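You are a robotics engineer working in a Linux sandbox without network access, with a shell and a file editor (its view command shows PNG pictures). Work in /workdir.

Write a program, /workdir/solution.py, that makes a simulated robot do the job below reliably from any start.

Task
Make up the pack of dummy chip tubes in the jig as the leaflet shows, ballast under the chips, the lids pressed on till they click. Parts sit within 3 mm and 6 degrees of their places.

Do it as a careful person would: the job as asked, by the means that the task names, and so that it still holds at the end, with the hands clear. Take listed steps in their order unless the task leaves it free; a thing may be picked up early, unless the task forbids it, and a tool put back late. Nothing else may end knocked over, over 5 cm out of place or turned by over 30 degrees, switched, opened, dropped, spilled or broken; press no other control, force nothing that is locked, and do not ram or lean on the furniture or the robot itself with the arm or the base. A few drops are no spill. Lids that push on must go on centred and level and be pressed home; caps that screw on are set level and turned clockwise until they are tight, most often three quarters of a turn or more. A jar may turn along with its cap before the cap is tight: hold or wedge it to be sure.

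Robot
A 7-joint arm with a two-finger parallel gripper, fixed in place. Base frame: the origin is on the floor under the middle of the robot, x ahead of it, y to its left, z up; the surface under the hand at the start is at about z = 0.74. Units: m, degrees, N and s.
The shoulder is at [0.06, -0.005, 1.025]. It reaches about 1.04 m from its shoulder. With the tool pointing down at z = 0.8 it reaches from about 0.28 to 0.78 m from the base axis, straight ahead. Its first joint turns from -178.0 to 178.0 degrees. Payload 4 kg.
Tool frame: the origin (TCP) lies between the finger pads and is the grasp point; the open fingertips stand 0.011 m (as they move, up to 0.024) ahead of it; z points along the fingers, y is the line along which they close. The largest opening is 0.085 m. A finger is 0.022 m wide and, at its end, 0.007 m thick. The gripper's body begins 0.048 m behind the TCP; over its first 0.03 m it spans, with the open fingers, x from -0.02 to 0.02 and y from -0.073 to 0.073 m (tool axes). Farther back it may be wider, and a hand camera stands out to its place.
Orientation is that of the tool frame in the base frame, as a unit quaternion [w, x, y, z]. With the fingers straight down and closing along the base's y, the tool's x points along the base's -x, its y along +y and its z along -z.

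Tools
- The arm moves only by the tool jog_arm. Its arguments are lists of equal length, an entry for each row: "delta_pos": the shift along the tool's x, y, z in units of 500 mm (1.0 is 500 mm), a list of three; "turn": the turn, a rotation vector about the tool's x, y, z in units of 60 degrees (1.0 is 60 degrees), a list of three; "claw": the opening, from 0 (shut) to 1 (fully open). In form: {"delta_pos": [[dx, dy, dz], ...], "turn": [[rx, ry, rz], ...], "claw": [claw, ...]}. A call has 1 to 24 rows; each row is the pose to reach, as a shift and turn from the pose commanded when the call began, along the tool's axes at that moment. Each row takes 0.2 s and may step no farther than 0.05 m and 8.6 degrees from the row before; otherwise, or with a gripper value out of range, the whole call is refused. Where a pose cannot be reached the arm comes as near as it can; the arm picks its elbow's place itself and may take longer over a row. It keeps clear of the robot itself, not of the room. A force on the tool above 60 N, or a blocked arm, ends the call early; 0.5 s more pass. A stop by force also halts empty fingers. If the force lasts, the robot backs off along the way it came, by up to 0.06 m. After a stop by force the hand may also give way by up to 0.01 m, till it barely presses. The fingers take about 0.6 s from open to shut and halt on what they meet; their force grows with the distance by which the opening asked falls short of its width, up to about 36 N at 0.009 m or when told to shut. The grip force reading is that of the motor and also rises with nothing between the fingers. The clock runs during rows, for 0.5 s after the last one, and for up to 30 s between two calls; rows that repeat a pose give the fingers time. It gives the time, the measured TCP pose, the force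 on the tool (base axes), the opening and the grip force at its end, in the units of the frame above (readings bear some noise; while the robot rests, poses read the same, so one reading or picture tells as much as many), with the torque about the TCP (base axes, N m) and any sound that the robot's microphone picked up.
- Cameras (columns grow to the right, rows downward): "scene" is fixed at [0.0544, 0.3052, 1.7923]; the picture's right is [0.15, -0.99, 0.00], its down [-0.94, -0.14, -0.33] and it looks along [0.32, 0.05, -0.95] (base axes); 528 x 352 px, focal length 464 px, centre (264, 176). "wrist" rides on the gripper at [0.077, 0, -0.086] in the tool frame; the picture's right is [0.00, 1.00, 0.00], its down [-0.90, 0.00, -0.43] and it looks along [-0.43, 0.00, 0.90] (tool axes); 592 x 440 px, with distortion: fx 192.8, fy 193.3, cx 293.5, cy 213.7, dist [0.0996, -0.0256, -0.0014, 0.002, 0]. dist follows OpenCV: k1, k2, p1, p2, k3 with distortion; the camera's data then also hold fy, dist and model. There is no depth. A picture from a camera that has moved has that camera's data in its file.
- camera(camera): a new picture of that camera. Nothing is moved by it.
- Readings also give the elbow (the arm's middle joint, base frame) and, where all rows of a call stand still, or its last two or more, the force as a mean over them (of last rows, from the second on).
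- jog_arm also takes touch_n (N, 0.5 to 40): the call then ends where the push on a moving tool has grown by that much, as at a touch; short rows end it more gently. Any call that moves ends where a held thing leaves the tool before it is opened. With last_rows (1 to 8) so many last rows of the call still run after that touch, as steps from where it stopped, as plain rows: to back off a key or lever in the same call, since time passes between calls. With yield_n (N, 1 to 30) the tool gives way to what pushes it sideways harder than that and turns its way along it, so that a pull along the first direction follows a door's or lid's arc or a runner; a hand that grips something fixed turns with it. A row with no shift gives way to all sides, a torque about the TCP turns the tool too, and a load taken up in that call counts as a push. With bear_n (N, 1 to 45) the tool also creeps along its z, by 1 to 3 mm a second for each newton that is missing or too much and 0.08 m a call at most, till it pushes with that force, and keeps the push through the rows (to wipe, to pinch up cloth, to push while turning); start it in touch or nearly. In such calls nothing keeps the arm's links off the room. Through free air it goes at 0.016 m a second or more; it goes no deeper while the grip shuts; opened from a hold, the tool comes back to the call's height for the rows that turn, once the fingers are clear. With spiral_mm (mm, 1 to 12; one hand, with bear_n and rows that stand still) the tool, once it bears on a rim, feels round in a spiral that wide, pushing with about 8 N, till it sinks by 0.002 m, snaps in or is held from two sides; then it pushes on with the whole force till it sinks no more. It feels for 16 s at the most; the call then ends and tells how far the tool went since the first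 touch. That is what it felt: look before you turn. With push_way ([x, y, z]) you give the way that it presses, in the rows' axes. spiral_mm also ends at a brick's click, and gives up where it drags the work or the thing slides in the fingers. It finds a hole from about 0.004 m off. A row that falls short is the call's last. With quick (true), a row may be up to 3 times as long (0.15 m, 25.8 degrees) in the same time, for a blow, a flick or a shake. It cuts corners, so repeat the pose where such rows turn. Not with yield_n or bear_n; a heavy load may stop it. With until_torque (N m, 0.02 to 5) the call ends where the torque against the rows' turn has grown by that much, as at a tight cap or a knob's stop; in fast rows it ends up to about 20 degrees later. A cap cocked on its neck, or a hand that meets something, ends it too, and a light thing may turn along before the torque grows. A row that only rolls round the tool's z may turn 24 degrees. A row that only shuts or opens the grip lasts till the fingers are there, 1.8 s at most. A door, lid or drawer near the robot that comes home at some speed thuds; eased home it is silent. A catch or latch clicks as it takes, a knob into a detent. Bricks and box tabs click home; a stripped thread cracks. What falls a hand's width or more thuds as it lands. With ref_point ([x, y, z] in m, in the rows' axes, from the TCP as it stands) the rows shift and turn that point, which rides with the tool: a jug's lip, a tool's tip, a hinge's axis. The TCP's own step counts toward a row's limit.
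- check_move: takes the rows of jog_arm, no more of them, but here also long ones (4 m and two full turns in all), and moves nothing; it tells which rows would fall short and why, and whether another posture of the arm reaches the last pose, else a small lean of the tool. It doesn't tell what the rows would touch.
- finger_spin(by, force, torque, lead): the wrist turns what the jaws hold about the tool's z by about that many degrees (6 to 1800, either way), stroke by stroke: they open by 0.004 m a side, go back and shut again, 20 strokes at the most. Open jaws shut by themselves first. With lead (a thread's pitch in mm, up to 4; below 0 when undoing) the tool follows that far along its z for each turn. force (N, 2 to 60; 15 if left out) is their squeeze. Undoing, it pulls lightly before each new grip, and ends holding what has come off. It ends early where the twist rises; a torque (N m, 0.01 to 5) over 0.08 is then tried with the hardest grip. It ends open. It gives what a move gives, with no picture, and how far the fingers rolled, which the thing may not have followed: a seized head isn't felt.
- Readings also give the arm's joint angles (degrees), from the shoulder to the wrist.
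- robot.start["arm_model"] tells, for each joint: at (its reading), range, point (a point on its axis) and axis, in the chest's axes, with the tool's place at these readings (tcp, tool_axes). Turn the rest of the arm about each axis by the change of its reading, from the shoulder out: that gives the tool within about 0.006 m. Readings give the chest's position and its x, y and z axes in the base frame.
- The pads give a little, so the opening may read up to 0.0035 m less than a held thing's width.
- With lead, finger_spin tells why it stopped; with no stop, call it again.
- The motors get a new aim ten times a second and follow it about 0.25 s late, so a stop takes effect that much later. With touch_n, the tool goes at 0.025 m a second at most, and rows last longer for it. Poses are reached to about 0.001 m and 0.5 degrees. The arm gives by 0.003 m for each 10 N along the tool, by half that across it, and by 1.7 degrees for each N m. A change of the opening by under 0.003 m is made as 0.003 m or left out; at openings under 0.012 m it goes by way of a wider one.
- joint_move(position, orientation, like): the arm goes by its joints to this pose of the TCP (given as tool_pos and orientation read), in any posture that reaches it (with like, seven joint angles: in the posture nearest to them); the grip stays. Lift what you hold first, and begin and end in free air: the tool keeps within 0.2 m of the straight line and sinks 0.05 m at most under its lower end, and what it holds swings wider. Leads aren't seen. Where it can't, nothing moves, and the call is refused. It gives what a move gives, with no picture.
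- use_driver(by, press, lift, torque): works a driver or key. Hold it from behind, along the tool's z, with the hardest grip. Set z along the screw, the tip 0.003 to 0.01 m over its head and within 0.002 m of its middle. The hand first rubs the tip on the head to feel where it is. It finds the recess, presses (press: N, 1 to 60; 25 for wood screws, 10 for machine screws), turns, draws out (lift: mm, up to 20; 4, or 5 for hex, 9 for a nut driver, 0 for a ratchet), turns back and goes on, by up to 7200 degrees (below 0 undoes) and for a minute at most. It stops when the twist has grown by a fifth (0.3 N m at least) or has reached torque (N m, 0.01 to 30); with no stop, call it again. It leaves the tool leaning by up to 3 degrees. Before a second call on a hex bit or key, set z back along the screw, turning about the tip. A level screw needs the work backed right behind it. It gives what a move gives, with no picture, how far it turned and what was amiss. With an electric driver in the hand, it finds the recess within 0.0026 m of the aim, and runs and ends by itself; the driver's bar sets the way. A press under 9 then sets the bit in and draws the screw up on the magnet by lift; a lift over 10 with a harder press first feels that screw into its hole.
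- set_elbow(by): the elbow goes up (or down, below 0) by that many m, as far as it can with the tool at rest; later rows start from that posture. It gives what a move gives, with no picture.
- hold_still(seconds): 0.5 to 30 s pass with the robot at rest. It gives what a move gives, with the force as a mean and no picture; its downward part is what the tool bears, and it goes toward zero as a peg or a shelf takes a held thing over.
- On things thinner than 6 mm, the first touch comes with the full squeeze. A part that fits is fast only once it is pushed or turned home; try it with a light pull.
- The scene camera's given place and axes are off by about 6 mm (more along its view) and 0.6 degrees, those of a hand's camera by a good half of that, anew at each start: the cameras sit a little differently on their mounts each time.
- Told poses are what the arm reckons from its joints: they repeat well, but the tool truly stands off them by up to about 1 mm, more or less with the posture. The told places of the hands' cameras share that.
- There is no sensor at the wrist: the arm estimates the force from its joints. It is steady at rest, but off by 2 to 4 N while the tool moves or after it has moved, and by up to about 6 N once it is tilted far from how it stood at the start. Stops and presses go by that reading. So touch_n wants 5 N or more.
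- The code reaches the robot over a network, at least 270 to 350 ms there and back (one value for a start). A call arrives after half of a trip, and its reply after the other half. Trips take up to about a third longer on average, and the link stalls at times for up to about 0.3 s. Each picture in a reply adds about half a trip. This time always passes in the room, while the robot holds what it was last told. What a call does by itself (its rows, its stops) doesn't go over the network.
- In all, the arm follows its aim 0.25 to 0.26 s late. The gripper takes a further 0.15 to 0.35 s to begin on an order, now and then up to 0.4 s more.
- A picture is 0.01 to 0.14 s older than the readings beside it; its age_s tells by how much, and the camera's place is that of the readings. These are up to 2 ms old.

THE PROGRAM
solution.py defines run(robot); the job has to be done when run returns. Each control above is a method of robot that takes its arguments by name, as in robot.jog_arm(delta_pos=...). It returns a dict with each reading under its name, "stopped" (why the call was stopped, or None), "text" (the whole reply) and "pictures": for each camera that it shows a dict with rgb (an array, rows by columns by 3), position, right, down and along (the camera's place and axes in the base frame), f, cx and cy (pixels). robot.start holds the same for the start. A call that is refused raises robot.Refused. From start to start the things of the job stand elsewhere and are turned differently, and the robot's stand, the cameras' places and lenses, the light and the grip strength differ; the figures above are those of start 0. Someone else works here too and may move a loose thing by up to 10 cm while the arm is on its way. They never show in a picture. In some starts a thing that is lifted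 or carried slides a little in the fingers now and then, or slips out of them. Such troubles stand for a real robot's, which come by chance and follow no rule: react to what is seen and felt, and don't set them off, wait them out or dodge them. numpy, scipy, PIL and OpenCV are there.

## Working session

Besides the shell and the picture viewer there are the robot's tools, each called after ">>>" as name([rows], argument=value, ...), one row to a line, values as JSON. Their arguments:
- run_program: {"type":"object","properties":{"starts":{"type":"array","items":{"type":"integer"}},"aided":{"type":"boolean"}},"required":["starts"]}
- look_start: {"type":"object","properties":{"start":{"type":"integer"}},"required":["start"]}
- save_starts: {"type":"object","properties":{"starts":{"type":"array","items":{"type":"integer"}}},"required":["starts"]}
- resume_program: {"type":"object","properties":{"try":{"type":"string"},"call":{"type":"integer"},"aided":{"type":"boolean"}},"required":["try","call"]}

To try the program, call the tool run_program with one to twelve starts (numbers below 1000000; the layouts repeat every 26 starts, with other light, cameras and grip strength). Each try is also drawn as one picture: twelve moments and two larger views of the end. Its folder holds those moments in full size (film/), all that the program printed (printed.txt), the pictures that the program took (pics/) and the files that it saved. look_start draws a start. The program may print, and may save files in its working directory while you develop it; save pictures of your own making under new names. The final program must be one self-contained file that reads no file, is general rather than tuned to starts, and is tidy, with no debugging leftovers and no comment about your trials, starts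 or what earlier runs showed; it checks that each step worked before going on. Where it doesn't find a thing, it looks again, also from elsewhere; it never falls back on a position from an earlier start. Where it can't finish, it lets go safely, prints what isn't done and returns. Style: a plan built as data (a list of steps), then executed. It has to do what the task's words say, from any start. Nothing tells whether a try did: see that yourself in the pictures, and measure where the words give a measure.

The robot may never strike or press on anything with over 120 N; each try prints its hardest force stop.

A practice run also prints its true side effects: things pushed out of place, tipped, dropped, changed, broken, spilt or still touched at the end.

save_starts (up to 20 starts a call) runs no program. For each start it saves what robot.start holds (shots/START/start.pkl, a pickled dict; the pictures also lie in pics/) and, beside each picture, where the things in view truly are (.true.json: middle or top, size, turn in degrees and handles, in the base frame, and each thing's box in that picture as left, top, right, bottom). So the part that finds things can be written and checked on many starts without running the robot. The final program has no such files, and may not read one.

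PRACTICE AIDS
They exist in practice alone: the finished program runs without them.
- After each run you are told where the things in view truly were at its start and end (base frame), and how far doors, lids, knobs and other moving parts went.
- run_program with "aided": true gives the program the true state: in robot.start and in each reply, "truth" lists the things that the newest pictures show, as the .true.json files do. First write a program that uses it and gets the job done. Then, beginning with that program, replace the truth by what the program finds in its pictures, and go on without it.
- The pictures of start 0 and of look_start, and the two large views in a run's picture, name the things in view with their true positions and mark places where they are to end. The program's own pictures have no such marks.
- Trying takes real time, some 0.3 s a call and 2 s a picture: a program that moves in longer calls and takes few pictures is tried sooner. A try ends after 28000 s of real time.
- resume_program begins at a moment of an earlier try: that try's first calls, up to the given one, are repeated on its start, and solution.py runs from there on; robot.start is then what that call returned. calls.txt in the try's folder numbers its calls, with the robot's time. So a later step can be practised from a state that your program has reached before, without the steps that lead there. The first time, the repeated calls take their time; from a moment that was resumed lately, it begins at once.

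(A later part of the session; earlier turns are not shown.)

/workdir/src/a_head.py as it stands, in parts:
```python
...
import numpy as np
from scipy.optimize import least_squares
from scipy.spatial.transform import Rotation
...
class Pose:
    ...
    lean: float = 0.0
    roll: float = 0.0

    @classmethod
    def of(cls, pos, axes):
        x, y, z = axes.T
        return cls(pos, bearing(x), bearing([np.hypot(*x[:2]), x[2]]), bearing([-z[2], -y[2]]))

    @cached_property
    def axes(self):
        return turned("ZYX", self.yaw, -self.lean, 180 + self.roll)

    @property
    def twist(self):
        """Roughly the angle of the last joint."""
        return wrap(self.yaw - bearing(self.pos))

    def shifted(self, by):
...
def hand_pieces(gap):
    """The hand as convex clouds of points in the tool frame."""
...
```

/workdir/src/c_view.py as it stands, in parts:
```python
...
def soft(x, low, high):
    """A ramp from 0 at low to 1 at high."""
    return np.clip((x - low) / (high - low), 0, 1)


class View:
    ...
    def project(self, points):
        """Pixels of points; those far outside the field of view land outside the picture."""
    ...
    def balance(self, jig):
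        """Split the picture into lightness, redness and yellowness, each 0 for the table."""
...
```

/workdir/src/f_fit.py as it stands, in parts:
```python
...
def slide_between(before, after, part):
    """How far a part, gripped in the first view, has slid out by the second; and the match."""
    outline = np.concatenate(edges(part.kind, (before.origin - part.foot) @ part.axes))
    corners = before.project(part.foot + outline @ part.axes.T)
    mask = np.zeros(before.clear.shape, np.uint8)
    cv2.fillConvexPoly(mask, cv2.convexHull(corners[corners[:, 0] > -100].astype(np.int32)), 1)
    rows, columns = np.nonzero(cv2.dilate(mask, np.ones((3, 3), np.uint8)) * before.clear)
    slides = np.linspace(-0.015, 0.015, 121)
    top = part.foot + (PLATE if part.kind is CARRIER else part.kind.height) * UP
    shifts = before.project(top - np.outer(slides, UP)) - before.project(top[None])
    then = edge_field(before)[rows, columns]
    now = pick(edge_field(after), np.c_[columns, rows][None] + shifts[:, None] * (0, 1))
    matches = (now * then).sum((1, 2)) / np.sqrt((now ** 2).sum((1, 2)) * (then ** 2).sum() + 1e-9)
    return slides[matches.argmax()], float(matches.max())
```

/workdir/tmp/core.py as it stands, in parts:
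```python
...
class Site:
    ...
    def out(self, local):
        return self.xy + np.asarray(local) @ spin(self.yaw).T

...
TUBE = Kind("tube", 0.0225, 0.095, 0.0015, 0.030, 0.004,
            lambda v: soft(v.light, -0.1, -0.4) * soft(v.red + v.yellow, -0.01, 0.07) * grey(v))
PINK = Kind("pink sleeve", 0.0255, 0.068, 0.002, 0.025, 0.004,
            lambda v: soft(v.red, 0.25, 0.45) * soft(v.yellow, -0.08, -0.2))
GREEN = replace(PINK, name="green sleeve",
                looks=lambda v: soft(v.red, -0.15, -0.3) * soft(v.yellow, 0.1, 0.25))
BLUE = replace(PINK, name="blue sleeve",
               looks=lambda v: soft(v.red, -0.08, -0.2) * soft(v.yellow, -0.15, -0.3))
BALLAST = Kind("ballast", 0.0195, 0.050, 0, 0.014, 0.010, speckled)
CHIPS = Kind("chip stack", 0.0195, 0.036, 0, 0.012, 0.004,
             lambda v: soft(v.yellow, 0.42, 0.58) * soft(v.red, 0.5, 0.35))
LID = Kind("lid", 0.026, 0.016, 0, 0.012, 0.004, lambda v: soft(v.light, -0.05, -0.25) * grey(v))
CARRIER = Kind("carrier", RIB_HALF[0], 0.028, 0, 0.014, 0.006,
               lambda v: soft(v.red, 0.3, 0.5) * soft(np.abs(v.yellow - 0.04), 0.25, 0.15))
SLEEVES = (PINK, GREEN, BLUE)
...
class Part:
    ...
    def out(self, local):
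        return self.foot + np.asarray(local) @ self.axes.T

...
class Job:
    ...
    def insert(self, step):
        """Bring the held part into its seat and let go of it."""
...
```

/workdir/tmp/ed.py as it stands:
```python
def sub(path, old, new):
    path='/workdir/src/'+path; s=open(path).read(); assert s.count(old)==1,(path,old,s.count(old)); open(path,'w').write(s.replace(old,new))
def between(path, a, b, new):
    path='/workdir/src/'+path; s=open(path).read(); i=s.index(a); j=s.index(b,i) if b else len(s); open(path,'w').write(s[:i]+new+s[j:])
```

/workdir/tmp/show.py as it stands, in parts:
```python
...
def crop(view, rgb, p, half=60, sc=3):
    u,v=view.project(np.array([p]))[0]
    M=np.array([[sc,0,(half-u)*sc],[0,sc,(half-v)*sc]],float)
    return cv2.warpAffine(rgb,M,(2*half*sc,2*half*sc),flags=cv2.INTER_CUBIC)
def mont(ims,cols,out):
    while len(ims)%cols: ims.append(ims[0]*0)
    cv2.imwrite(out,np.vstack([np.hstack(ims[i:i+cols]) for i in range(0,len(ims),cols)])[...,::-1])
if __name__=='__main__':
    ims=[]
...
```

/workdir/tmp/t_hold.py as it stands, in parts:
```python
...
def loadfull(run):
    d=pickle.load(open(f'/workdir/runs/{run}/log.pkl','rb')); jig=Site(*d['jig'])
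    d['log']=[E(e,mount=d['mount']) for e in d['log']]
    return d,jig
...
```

>>> run_program(starts=[0,1,3,5,10,12,14,18], aided=true)

```text
start 0: the program ran to its end; ended at 387 s after 174 calls; force stops 0; side effects: none; picture: runs/021_start0/film.png
truly, at the start (base frame, m): plain tube middle [0.233, 0.667, 0.787], turned 154.0 degrees; pink sleeve middle [0.19, 0.388, 0.774], turned 117.0 degrees; ballast weight middle [0.597, 0.308, 0.765], turned 108.0 degrees; fake chip stack middle [0.412, 0.3, 0.758], turned 131.0 degrees; plain tube middle [0.437, 0.474, 0.787], turned 173.0 degrees; green sleeve middle [0.199, 0.539, 0.774], turned -156.0 degrees; ballast weight middle [0.675, 0.088, 0.765], turned 56.0 degrees; fake chip stack middle [0.632, 0.187, 0.758], turned 93.0 degrees; plain tube middle [0.242, 0.464, 0.787], turned -124.0 degrees; blue sleeve middle [0.291, 0.366, 0.774], turned -95.0 degrees; ballast weight middle [0.458, 0.25, 0.765], turned 138.0 degrees; fake chip stack middle [0.593, 0.069, 0.758], turned -115.0 degrees; tube carrier middle [0.409, 0.167, 0.754], turned 150.0 degrees; tube lid middle [0.668, -0.034, 0.748], turned -162.0 degrees; tube lid middle [0.82, 0.219, 0.748], turned -61.0 degrees; tube lid middle [0.742, 0.134, 0.748], turned -154.0 degrees
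truly, at the end (base frame, m): plain tube middle [0.233, 0.667, 0.787], turned 154.0 degrees; pink sleeve middle [0.238, 0.399, 0.765], turned -107.0 degrees; ballast weight middle [0.597, 0.308, 0.765], turned 108.0 degrees; fake chip stack middle [0.412, 0.3, 0.758], turned 131.0 degrees; plain tube middle [0.409, 0.391, 0.803], turned 128.0 degrees; green sleeve middle [0.197, 0.54, 0.774], turned -152.0 degrees; ballast weight middle [0.64, 0.093, 0.76], turned 65.0 degrees; fake chip stack middle [0.679, 0.285, 0.758], turned -166.0 degrees; plain tube middle [0.258, 0.546, 0.764], turned 40.0 degrees; blue sleeve middle [0.292, 0.365, 0.774], turned -95.0 degrees; ballast weight middle [0.458, 0.25, 0.765], turned 138.0 degrees; fake chip stack middle [0.584, 0.065, 0.758], turned -111.0 degrees; tube carrier middle [0.409, 0.167, 0.754], turned 150.0 degrees; tube lid middle [0.752, -0.076, 0.748], turned 82.0 degrees; tube lid middle [0.82, 0.219, 0.748], turned -61.0 degrees; tube lid middle [0.742, 0.134, 0.748], turned -154.0 degrees
{'name': 'pink sleeve', 'centre': [0.238, 0.399, 0.765], 'size': [0.051, 0.051, 0.068], 'yaw': -107.0, 'tilt': 90, 'foot_top_z': [0.735, 0.795]}
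{'name': 'ballast weight', 'centre': [0.64, 0.093, 0.76], 'size': [0.039, 0.039, 0.05], 'yaw': 65.0, 'tilt': 90, 'foot_top_z': [0.733, 0.786]}
{'name': 'fake chip stack', 'centre': [0.679, 0.285, 0.758], 'size': [0.039, 0.039, 0.036], 'yaw': -166.0, 'tilt': 180, 'foot_top_z': [0.74, 0.776]}
{'name': 'plain tube', 'centre': [0.258, 0.546, 0.764], 'size': [0.051, 0.051, 0.095], 'yaw': 40.0, 'tilt': 92, 'foot_top_z': [0.727, 0.801]}
{'name': 'tube lid', 'centre': [0.752, -0.076, 0.748], 'size': [0.052, 0.052, 0.016], 'yaw': 82.0, 'tilt': 180, 'foot_top_z': [0.74, 0.756]}
The pack is made up.

start 1: the program ran to its end; ended at 350 s after 153 calls; force stops 0; side effects: none; picture: runs/021_start1/film.png
truly, at the start (base frame, m): plain tube middle [0.643, 0.492, 0.787], turned 16.0 degrees; pink sleeve middle [0.584, 0.584, 0.774], turned -66.0 degrees; ballast weight middle [0.462, -0.214, 0.765], turned -158.0 degrees; fake chip stack middle [0.406, 0.018, 0.758], turned 71.0 degrees; plain tube middle [0.488, 0.364, 0.787], turned 12.0 degrees; green sleeve middle [0.511, 0.451, 0.774], turned 15.0 degrees; ballast weight middle [0.58, -0.026, 0.765], turned -47.0 degrees; fake chip stack middle [0.643, 0.092, 0.758], turned 54.0 degrees; plain tube middle [0.631, 0.331, 0.787], turned 135.0 degrees; blue sleeve middle [0.437, 0.546, 0.774], turned -5.0 degrees; ballast weight middle [0.63, 0.205, 0.765], turned 13.0 degrees; fake chip stack middle [0.4, -0.111, 0.758], turned -136.0 degrees; tube carrier middle [0.473, 0.208, 0.754], turned 78.0 degrees; tube lid middle [0.386, -0.192, 0.748], turned -9.0 degrees; tube lid middle [0.609, -0.097, 0.748], turned 91.0 degrees; tube lid middle [0.757, -0.233, 0.748], turned 74.0 degrees
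truly, at the end (base frame, m): plain tube middle [0.643, 0.492, 0.787], turned 16.0 degrees; pink sleeve middle [0.434, 0.401, 0.774], turned -21.0 degrees; ballast weight middle [0.49, -0.22, 0.765], turned 140.0 degrees; fake chip stack middle [0.417, -0.006, 0.758], turned -58.0 degrees; plain tube middle [0.57, 0.082, 0.803], turned -72.0 degrees; green sleeve middle [0.511, 0.451, 0.774], turned 15.0 degrees; ballast weight middle [0.58, -0.026, 0.765], turned -47.0 degrees; fake chip stack middle [0.643, 0.092, 0.758], turned 54.0 degrees; plain tube middle [0.542, 0.339, 0.764], turned 117.0 degrees; blue sleeve middle [0.437, 0.546, 0.774], turned -5.0 degrees; ballast weight middle [0.63, 0.205, 0.765], turned 13.0 degrees; fake chip stack middle [0.4, -0.111, 0.758], turned -136.0 degrees; tube carrier middle [0.473, 0.208, 0.754], turned 78.0 degrees; tube lid middle [0.386, -0.192, 0.748], turned -9.0 degrees; tube lid middle [0.731, -0.034, 0.748], turned 93.0 degrees; tube lid middle [0.757, -0.233, 0.748], turned 74.0 degrees
{'name': 'plain tube', 'centre': [0.542, 0.339, 0.764], 'size': [0.051, 0.051, 0.095], 'yaw': 117.0, 'tilt': 92, 'foot_top_z': [0.733, 0.795]}
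{'name': 'tube lid', 'centre': [0.731, -0.034, 0.748], 'size': [0.052, 0.052, 0.016], 'yaw': 93.0, 'tilt': 180, 'foot_top_z': [0.74, 0.756]}
The pack is made up.

start 3: the program ran to its end; ended at 303 s after 133 calls; force stops 0; side effects: none; picture: runs/021_start3/film.png
truly, at the start (base frame, m): plain tube middle [0.591, 0.409, 0.787], turned -166.0 degrees; pink sleeve middle [0.695, 0.457, 0.774], turned 5.0 degrees; ballast weight middle [0.706, -0.005, 0.765], turned -96.0 degrees; fake chip stack middle [0.735, 0.153, 0.758], turned 163.0 degrees; plain tube middle [0.651, 0.331, 0.787], turned -3.0 degrees; green sleeve middle [0.735, 0.305, 0.774], turned 136.0 degrees; ballast weight middle [0.507, 0.328, 0.765], turned 94.0 degrees; fake chip stack middle [0.758, -0.173, 0.758], turned -120.0 degrees; plain tube middle [0.829, 0.53, 0.787], turned -163.0 degrees; blue sleeve middle [0.58, 0.49, 0.774], turned 15.0 degrees; ballast weight middle [0.537, -0.155, 0.765], turned 75.0 degrees; fake chip stack middle [0.669, -0.218, 0.758], turned 159.0 degrees; tube carrier middle [0.575, 0.206, 0.754], turned -89.0 degrees; tube lid middle [0.739, 0.076, 0.748], turned 163.0 degrees; tube lid middle [0.617, -0.062, 0.748], turned -129.0 degrees; tube lid middle [0.553, 0.026, 0.748], turned 161.0 degrees
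truly, at the end (base frame, m): 
The pack is made up.

start 5: the program ran to its end; ended at 286 s after 131 calls; force stops 0; side effects: none; picture: runs/021_start5/film.png
truly, at the start (base frame, m): plain tube middle [0.392, 0.341, 0.787], turned -118.0 degrees; pink sleeve middle [0.643, 0.243, 0.774], turned 137.0 degrees; ballast weight middle [0.377, 0.155, 0.765], turned -49.0 degrees; fake chip stack middle [0.58, -0.035, 0.758], turned 73.0 degrees; plain tube middle [0.657, 0.553, 0.787], turned -142.0 degrees; green sleeve middle [0.422, 0.449, 0.774], turned 148.0 degrees; ballast weight middle [0.742, -0.083, 0.765], turned -78.0 degrees; fake chip stack middle [0.646, 0.043, 0.758], turned -7.0 degrees; plain tube middle [0.572, 0.408, 0.787], turned -118.0 degrees; blue sleeve middle [0.566, 0.523, 0.774], turned -176.0 degrees; ballast weight middle [0.553, 0.071, 0.765], turned -77.0 degrees; fake chip stack middle [0.397, 0.088, 0.758], turned 171.0 degrees; tube carrier middle [0.49, 0.237, 0.754], turned -90.0 degrees; tube lid middle [0.424, -0.142, 0.748], turned -87.0 degrees; tube lid middle [0.654, 0.153, 0.748], turned -129.0 degrees; tube lid middle [0.619, -0.141, 0.748], turned 3.0 degrees
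truly, at the end (base frame, m): plain tube middle [0.553, 0.208, 0.803], turned 116.0 degrees; pink sleeve middle [0.673, 0.335, 0.774], turned 138.0 degrees; ballast weight middle [0.377, 0.155, 0.765], turned -49.0 degrees; fake chip stack middle [0.58, -0.035, 0.758], turned 73.0 degrees; plain tube middle [0.657, 0.553, 0.787], turned -142.0 degrees; green sleeve middle [0.422, 0.449, 0.774], turned 148.0 degrees; ballast weight middle [0.742, -0.083, 0.765], turned -78.0 degrees; fake chip stack middle [0.703, 0.059, 0.759], turned -113.0 degrees; plain tube middle [0.563, 0.431, 0.787], turned 172.0 degrees; blue sleeve middle [0.566, 0.523, 0.774], turned -176.0 degrees; ballast weight middle [0.525, 0.031, 0.765], turned -61.0 degrees; fake chip stack middle [0.397, 0.088, 0.758], turned 171.0 degrees; tube carrier middle [0.49, 0.237, 0.754], turned -90.0 degrees; tube lid middle [0.424, -0.142, 0.748], turned -87.0 degrees; tube lid middle [0.654, 0.153, 0.748], turned -129.0 degrees; tube lid middle [0.626, -0.122, 0.748], turned 82.0 degrees
pink sleeve the fingers missed the pink sleeve
{'name': 'fake chip stack', 'centre': [0.703, 0.059, 0.759], 'size': [0.039, 0.039, 0.036], 'yaw': -113.0, 'tilt': 90, 'foot_top_z': [0.732, 0.786]}
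The pack is made up.

start 10: the program ran to its end; ended at 399 s after 178 calls; force stops 0; side effects: tubes ballast0 on the floor; picture: runs/021_start10/film.png
truly, at the start (base frame, m): plain tube middle [0.478, 0.421, 0.787], turned 98.0 degrees; pink sleeve middle [0.659, 0.331, 0.774], turned 109.0 degrees; ballast weight middle [0.492, 0.038, 0.765], turned 164.0 degrees; fake chip stack middle [0.705, 0.084, 0.758], turned -146.0 degrees; plain tube middle [0.436, 0.548, 0.787], turned 18.0 degrees; green sleeve middle [0.759, 0.474, 0.774], turned -150.0 degrees; ballast weight middle [0.582, -0.21, 0.765], turned -77.0 degrees; fake chip stack middle [0.597, -0.063, 0.758], turned 96.0 degrees; plain tube middle [0.588, 0.426, 0.787], turned -147.0 degrees; blue sleeve middle [0.555, 0.562, 0.774], turned 163.0 degrees; ballast weight middle [0.697, 0.189, 0.765], turned 28.0 degrees; fake chip stack middle [0.708, -0.051, 0.758], turned -151.0 degrees; tube carrier middle [0.537, 0.25, 0.754], turned 91.0 degrees; tube lid middle [0.52, -0.136, 0.748], turned 34.0 degrees; tube lid middle [0.829, -0.147, 0.748], turned 93.0 degrees; tube lid middle [0.597, 0.016, 0.748], turned 84.0 degrees
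truly, at the end (base frame, m): plain tube middle [0.478, 0.421, 0.787], turned 98.0 degrees; pink sleeve middle [0.659, 0.331, 0.774], turned 109.0 degrees; ballast weight middle [0.312, -0.007, 0.02], turned -117.0 degrees; fake chip stack middle [0.705, 0.084, 0.758], turned -146.0 degrees; plain tube middle [0.448, 0.101, 0.764], turned -6.0 degrees; green sleeve middle [0.759, 0.474, 0.774], turned -150.0 degrees; ballast weight middle [0.582, -0.21, 0.765], turned -77.0 degrees; fake chip stack middle [0.597, -0.063, 0.758], turned 96.0 degrees; plain tube middle [0.597, 0.357, 0.764], turned -166.0 degrees; blue sleeve middle [0.472, 0.521, 0.774], turned 49.0 degrees; ballast weight middle [0.697, 0.189, 0.765], turned 28.0 degrees; fake chip stack middle [0.683, -0.059, 0.758], turned -161.0 degrees; tube carrier middle [0.537, 0.25, 0.754], turned 91.0 degrees; tube lid middle [0.483, -0.238, 0.748], turned 30.0 degrees; tube lid middle [0.829, -0.147, 0.748], turned 93.0 degrees; tube lid middle [0.597, 0.016, 0.748], turned 84.0 degrees
{'name': 'ballast weight', 'centre': [0.312, -0.007, 0.02], 'size': [0.039, 0.039, 0.05], 'yaw': -117.0, 'tilt': 90, 'foot_top_z': [-0.003, 0.042]}
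the arm fell short
{'name': 'plain tube', 'centre': [0.448, 0.101, 0.764], 'size': [0.051, 0.051, 0.095], 'yaw': -6.0, 'tilt': 92, 'foot_top_z': [0.727, 0.801]}
{'name': 'plain tube', 'centre': [0.597, 0.357, 0.764], 'size': [0.051, 0.051, 0.095], 'yaw': -166.0, 'tilt': 92, 'foot_top_z': [0.727, 0.801]}
{'name': 'tube lid', 'centre': [0.483, -0.238, 0.748], 'size': [0.052, 0.052, 0.016], 'yaw': 30.0, 'tilt': 180, 'foot_top_z': [0.74, 0.756]}
The pack is made up.

start 12: the program ran to its end; ended at 399 s after 187 calls; force stops 0; side effects: none; picture: runs/021_start12/film.png
truly, at the start (base frame, m): plain tube middle [0.444, 0.348, 0.787], turned 119.0 degrees; pink sleeve middle [0.512, 0.603, 0.774], turned -179.0 degrees; ballast weight middle [0.426, 0.23, 0.765], turned 123.0 degrees; fake chip stack middle [0.46, 0.161, 0.758], turned 161.0 degrees; plain tube middle [0.729, 0.355, 0.787], turned -172.0 degrees; green sleeve middle [0.738, 0.538, 0.774], turned 81.0 degrees; ballast weight middle [0.762, -0.086, 0.765], turned -135.0 degrees; fake chip stack middle [0.577, 0.089, 0.758], turned -118.0 degrees; plain tube middle [0.53, 0.428, 0.787], turned -67.0 degrees; blue sleeve middle [0.464, 0.527, 0.774], turned -157.0 degrees; ballast weight middle [0.709, 0.165, 0.765], turned 173.0 degrees; fake chip stack middle [0.561, -0.089, 0.758], turned -118.0 degrees; tube carrier middle [0.529, 0.262, 0.754], turned -90.0 degrees; tube lid middle [0.482, -0.156, 0.748], turned 159.0 degrees; tube lid middle [0.734, 0.055, 0.748], turned -118.0 degrees; tube lid middle [0.519, 0.005, 0.748], turned 125.0 degrees
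truly, at the end (base frame, m): plain tube middle [0.608, 0.233, 0.779], turned -176.0 degrees; pink sleeve middle [0.639, 0.015, 0.774], turned 39.0 degrees; ballast weight middle [0.426, 0.23, 0.765], turned 123.0 degrees; fake chip stack middle [0.46, 0.161, 0.758], turned 161.0 degrees; plain tube middle [0.729, 0.355, 0.787], turned -172.0 degrees; green sleeve middle [0.738, 0.538, 0.774], turned 81.0 degrees; ballast weight middle [0.762, -0.086, 0.765], turned -135.0 degrees; fake chip stack middle [0.577, 0.089, 0.758], turned -118.0 degrees; plain tube middle [0.452, 0.378, 0.764], turned -33.0 degrees; blue sleeve middle [0.464, 0.527, 0.774], turned -157.0 degrees; ballast weight middle [0.48, 0.053, 0.76], turned 11.0 degrees; fake chip stack middle [0.56, -0.102, 0.76], turned 14.0 degrees; tube carrier middle [0.529, 0.262, 0.754], turned -90.0 degrees; tube lid middle [0.482, -0.156, 0.748], turned 159.0 degrees; tube lid middle [0.679, -0.017, 0.748], turned 58.0 degrees; tube lid middle [0.527, -0.01, 0.748], turned 134.0 degrees
{'name': 'plain tube', 'centre': [0.608, 0.233, 0.779], 'size': [0.051, 0.051, 0.095], 'yaw': -176.0, 'tilt': 90, 'foot_top_z': [0.749, 0.809]}
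{'name': 'plain tube', 'centre': [0.452, 0.378, 0.764], 'size': [0.051, 0.051, 0.095], 'yaw': -33.0, 'tilt': 92, 'foot_top_z': [0.727, 0.801]}
{'name': 'ballast weight', 'centre': [0.48, 0.053, 0.76], 'size': [0.039, 0.039, 0.05], 'yaw': 11.0, 'tilt': 90, 'foot_top_z': [0.732, 0.787]}
{'name': 'fake chip stack', 'centre': [0.56, -0.102, 0.76], 'size': [0.039, 0.039, 0.036], 'yaw': 14.0, 'tilt': 90, 'foot_top_z': [0.732, 0.787]}
{'name': 'tube lid', 'centre': [0.679, -0.017, 0.748], 'size': [0.052, 0.052, 0.016], 'yaw': 58.0, 'tilt': 180, 'foot_top_z': [0.74, 0.756]}
The pack is made up.

start 14: the program ran to its end; ended at 303 s after 131 calls; force stops 0; side effects: none; picture: runs/021_start14/film.png
truly, at the start (base frame, m): plain tube middle [0.227, 0.416, 0.787], turned -126.0 degrees; pink sleeve middle [0.198, 0.584, 0.774], turned -119.0 degrees; ballast weight middle [0.36, 0.278, 0.765], turned 82.0 degrees; fake chip stack middle [0.509, 0.171, 0.758], turned 105.0 degrees; plain tube middle [0.3, 0.556, 0.787], turned -145.0 degrees; green sleeve middle [0.156, 0.497, 0.774], turned 84.0 degrees; ballast weight middle [0.533, 0.255, 0.765], turned 64.0 degrees; fake chip stack middle [0.617, 0.319, 0.758], turned 33.0 degrees; plain tube middle [0.366, 0.61, 0.787], turned 18.0 degrees; blue sleeve middle [0.177, 0.67, 0.774], turned 51.0 degrees; ballast weight middle [0.481, 0.497, 0.765], turned -122.0 degrees; fake chip stack middle [0.706, 0.296, 0.758], turned -109.0 degrees; tube carrier middle [0.392, 0.357, 0.754], turned 135.0 degrees; tube lid middle [0.553, 0.109, 0.748], turned 134.0 degrees; tube lid middle [0.55, 0.444, 0.748], turned 48.0 degrees; tube lid middle [0.665, 0.191, 0.748], turned 168.0 degrees
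truly, at the end (base frame, m): plain tube middle [0.276, 0.423, 0.787], turned -137.0 degrees; pink sleeve middle [0.198, 0.584, 0.774], turned -119.0 degrees; ballast weight middle [0.234, 0.438, 0.765], turned 2.0 degrees; fake chip stack middle [0.509, 0.171, 0.758], turned 105.0 degrees; plain tube middle [0.289, 0.549, 0.787], turned 131.0 degrees; green sleeve middle [0.156, 0.497, 0.774], turned 84.0 degrees; ballast weight middle [0.533, 0.255, 0.765], turned 64.0 degrees; fake chip stack middle [0.658, 0.312, 0.76], turned -105.0 degrees; plain tube middle [0.366, 0.61, 0.787], turned 18.0 degrees; blue sleeve middle [0.107, 0.601, 0.774], turned 68.0 degrees; ballast weight middle [0.481, 0.497, 0.765], turned -122.0 degrees; fake chip stack middle [0.707, 0.295, 0.758], turned -109.0 degrees; tube carrier middle [0.392, 0.357, 0.754], turned 135.0 degrees; tube lid middle [0.553, 0.109, 0.748], turned 134.0 degrees; tube lid middle [0.55, 0.444, 0.748], turned 48.0 degrees; tube lid middle [0.686, 0.196, 0.748], turned 127.0 degrees
tube the tube slipped out of the fingers
{'name': 'fake chip stack', 'centre': [0.658, 0.312, 0.76], 'size': [0.039, 0.039, 0.036], 'yaw': -105.0, 'tilt': 90, 'foot_top_z': [0.733, 0.786]}
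The pack is made up.

start 18: the program ran to its end; ended at 321 s after 153 calls; force stops 0; side effects: none; picture: runs/021_start18/film.png
truly, at the start (base frame, m): plain tube middle [0.417, 0.425, 0.787], turned 31.0 degrees; pink sleeve middle [0.445, 0.52, 0.774], turned -7.0 degrees; ballast weight middle [0.511, 0.015, 0.765], turned 7.0 degrees; fake chip stack middle [0.684, -0.188, 0.758], turned -92.0 degrees; plain tube middle [0.597, 0.521, 0.787], turned -144.0 degrees; green sleeve middle [0.686, 0.532, 0.774], turned -54.0 degrees; ballast weight middle [0.467, -0.218, 0.765], turned -95.0 degrees; fake chip stack middle [0.625, 0.0, 0.758], turned -47.0 degrees; plain tube middle [0.674, 0.41, 0.787], turned -16.0 degrees; blue sleeve middle [0.699, 0.252, 0.774], turned -32.0 degrees; ballast weight middle [0.555, 0.199, 0.765], turned -72.0 degrees; fake chip stack middle [0.499, 0.074, 0.758], turned 98.0 degrees; tube carrier middle [0.47, 0.247, 0.754], turned -90.0 degrees; tube lid middle [0.468, -0.077, 0.748], turned -3.0 degrees; tube lid middle [0.686, 0.142, 0.748], turned -74.0 degrees; tube lid middle [0.596, -0.117, 0.748], turned -81.0 degrees
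truly, at the end (base frame, m): plain tube middle [0.525, 0.306, 0.764], turned 161.0 degrees; pink sleeve middle [0.481, 0.453, 0.765], turned 5.0 degrees; ballast weight middle [0.511, 0.015, 0.765], turned 7.0 degrees; fake chip stack middle [0.684, -0.188, 0.758], turned -92.0 degrees; plain tube middle [0.597, 0.521, 0.787], turned -144.0 degrees; green sleeve middle [0.686, 0.532, 0.774], turned -54.0 degrees; ballast weight middle [0.467, -0.218, 0.765], turned -95.0 degrees; fake chip stack middle [0.598, 0.013, 0.758], turned -43.0 degrees; plain tube middle [0.601, 0.422, 0.787], turned -21.0 degrees; blue sleeve middle [0.699, 0.252, 0.774], turned -32.0 degrees; ballast weight middle [0.743, 0.016, 0.76], turned -47.0 degrees; fake chip stack middle [0.501, 0.076, 0.758], turned 98.0 degrees; tube carrier middle [0.47, 0.247, 0.754], turned -90.0 degrees; tube lid middle [0.465, 0.044, 0.748], turned -61.0 degrees; tube lid middle [0.686, 0.142, 0.748], turned -74.0 degrees; tube lid middle [0.596, -0.117, 0.748], turned -81.0 degrees
tube the tube is not where it was
{'name': 'plain tube', 'centre': [0.525, 0.306, 0.764], 'size': [0.051, 0.051, 0.095], 'yaw': 161.0, 'tilt': 92, 'foot_top_z': [0.728, 0.8]}
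{'name': 'pink sleeve', 'centre': [0.481, 0.453, 0.765], 'size': [0.051, 0.051, 0.068], 'yaw': 5.0, 'tilt': 90, 'foot_top_z': [0.735, 0.795]}
{'name': 'ballast weight', 'centre': [0.743, 0.016, 0.76], 'size': [0.039, 0.039, 0.05], 'yaw': -47.0, 'tilt': 90, 'foot_top_z': [0.733, 0.787]}
{'name': 'tube lid', 'centre': [0.465, 0.044, 0.748], 'size': [0.052, 0.052, 0.016], 'yaw': -61.0, 'tilt': 180, 'foot_top_z': [0.74, 0.756]}
The pack is made up.
```

```bash
cd /workdir/tmp && cat > show2.py <<'E'
from show import *
def cases(runs):
    for run in runs:
        d,jig=loadfull(run); L=d['log']; G={}
        for e in L:
            if 'about' in e and e['about']['centre'][2]>0.7: G.setdefault(json.dumps(e['about']),[]).append(e)
        for k,es in G.items(): yield run,d,jig,json.loads(k),es
RUNS=[f'021_start{s}' for s in (0,1,3,5,10,12,14,18)]
if __name__=='__main__':
    ims=[]
    for run,d,jig,t,es in cases(RUNS):
        if not any(w in t['name'] for w in sys.argv[1:]): continue
        for e in es:
            im=crop(e['view'],e['rgb'],t['centre'],70,2).copy(); cv2.putText(im,f"{run[4:]} {t['tilt']}",(3,14),0,0.45,(255,0,0),1); ims.append(im)
        while len(ims)%5: ims.append(ims[0]*0)
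    mont(ims,5,'a.png')
E
python3 show2.py 'plain tube'; cp a.png b.png; python3 show2.py lid sleeve
```

```text
(no output)
```

View /workdir/tmp/b.png

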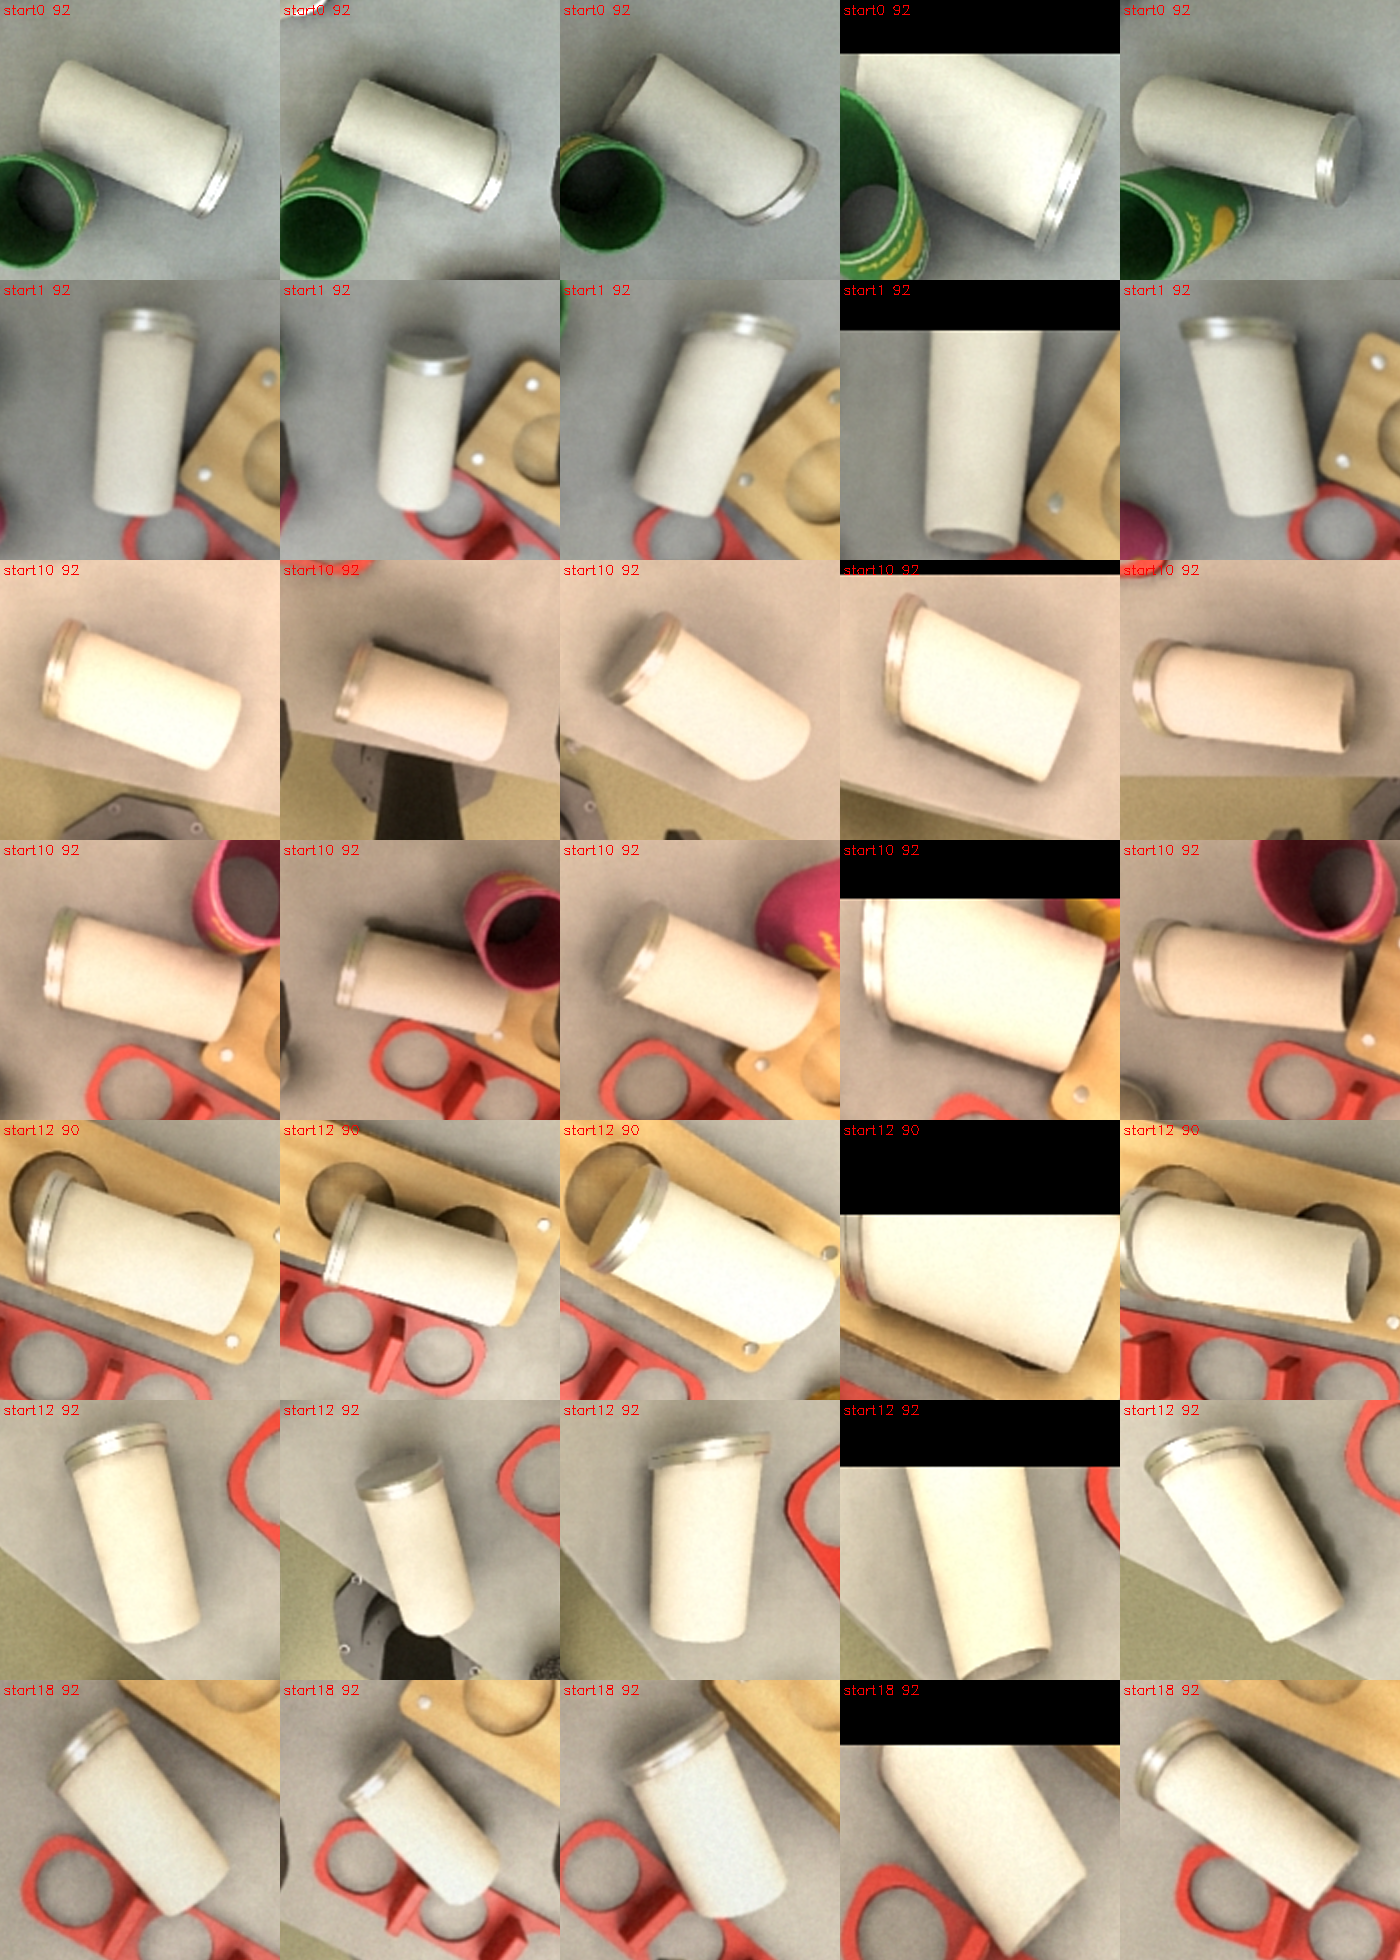

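View /workdir/tmp/a.png

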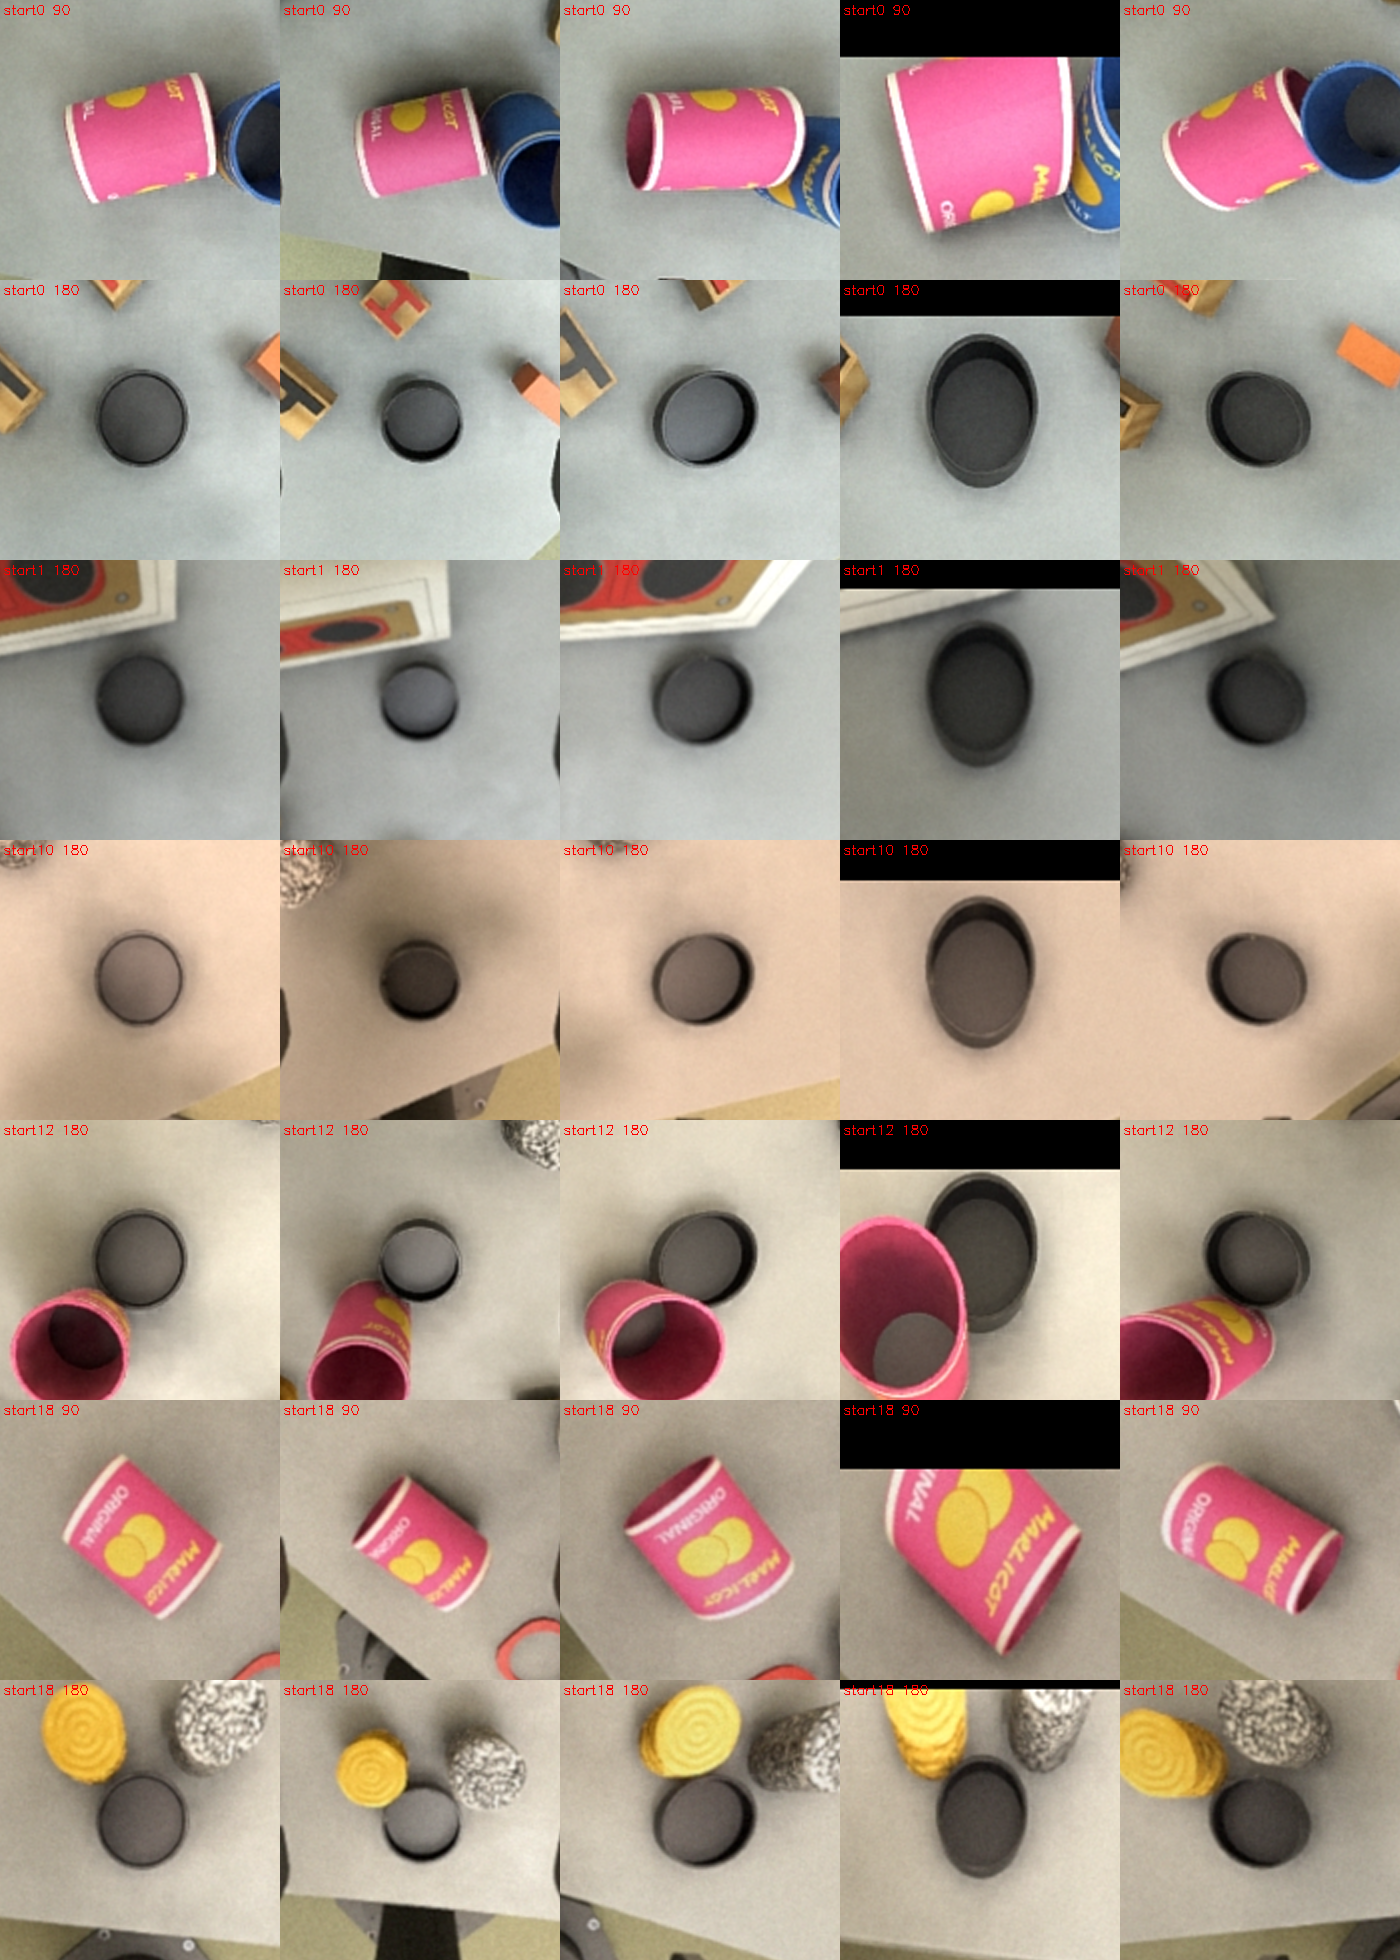

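```bash
cd /workdir && python3 - <<'E'
import sys; sys.path.insert(0,'tmp')
from ed import *
sub('a_head.py','from scipy.optimize import least_squares','from scipy.optimize import differential_evolution, least_squares')
between('c_view.py','    @cached_property\n    def clear','    @cached_property\n    def slopes','''    def cover(self, *clouds, margin=0):
        """1 on the pixels that these convex clouds of points cover, else 0."""
        mask = np.zeros(self.log.shape[:2], np.uint8)
        for points in clouds:
            pixels = self.project(points)
            pixels = pixels[pixels[:, 0] > -100].round().astype(np.int32)
            if len(pixels):
                cv2.fillConvexPoly(mask, cv2.convexHull(pixels), 1)
        return cv2.dilate(mask, np.ones((2 * margin + 1,) * 2)) if margin else mask

    @cached_property
    def clear(self):
        """1 where the picture shows the room, 0 where it shows the hand."""
        pieces = [] if self.tool_pos is None else hand_pieces(self.gap)[:-2]
        hand = [self.tool_pos + points @ self.tool_axes.T for points in pieces]
        return 1 - self.cover(*hand, margin=2).astype(np.float32)

''')
between('f_fit.py','    corners = before.project(part.foot + outline','    slides = ','''    rows, columns = np.nonzero(before.cover(part.out(outline), margin=1) * before.clear)
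''')
E
cat > tmp/t_stray.py <<'E'
from show2 import *
def body(kind, v):
    if kind is TUBE: return soft(v.light,0.03,0.15)*soft(np.hypot(v.red,v.yellow),0.25,0.15)*soft(v.red+v.yellow,-0.06,0.02)
    if kind in SLEEVES: return cv2.morphologyEx(kind.looks(v),cv2.MORPH_CLOSE,np.ones((21,21)))
    return kind.looks(v)
NAME={'plain tube':TUBE,'pink sleeve':PINK,'green sleeve':GREEN,'blue sleeve':BLUE,'ballast weight':BALLAST,'fake chip stack':CHIPS,'tube lid':LID,'tube carrier':CARRIER}
if __name__=='__main__':
    ims=[]
    for run,d,jig,t,es in cases(RUNS):
        kind=NAME[t['name']]
        if kind is LID: continue
        for e in es[:5:2]:
            v=e['view'].balance(jig)
            m=(np.dstack([body(kind,v)]*3)*255).astype(np.uint8)
            ims+= [crop(v,e['rgb'],t['centre'],60,1),crop(v,m,t['centre'],60,1)]
        while len(ims)%6: ims.append(ims[0]*0)
    mont(ims,12,'a.png')
E
cd tmp; python3 t_stray.py
```

```text
(no output)
```

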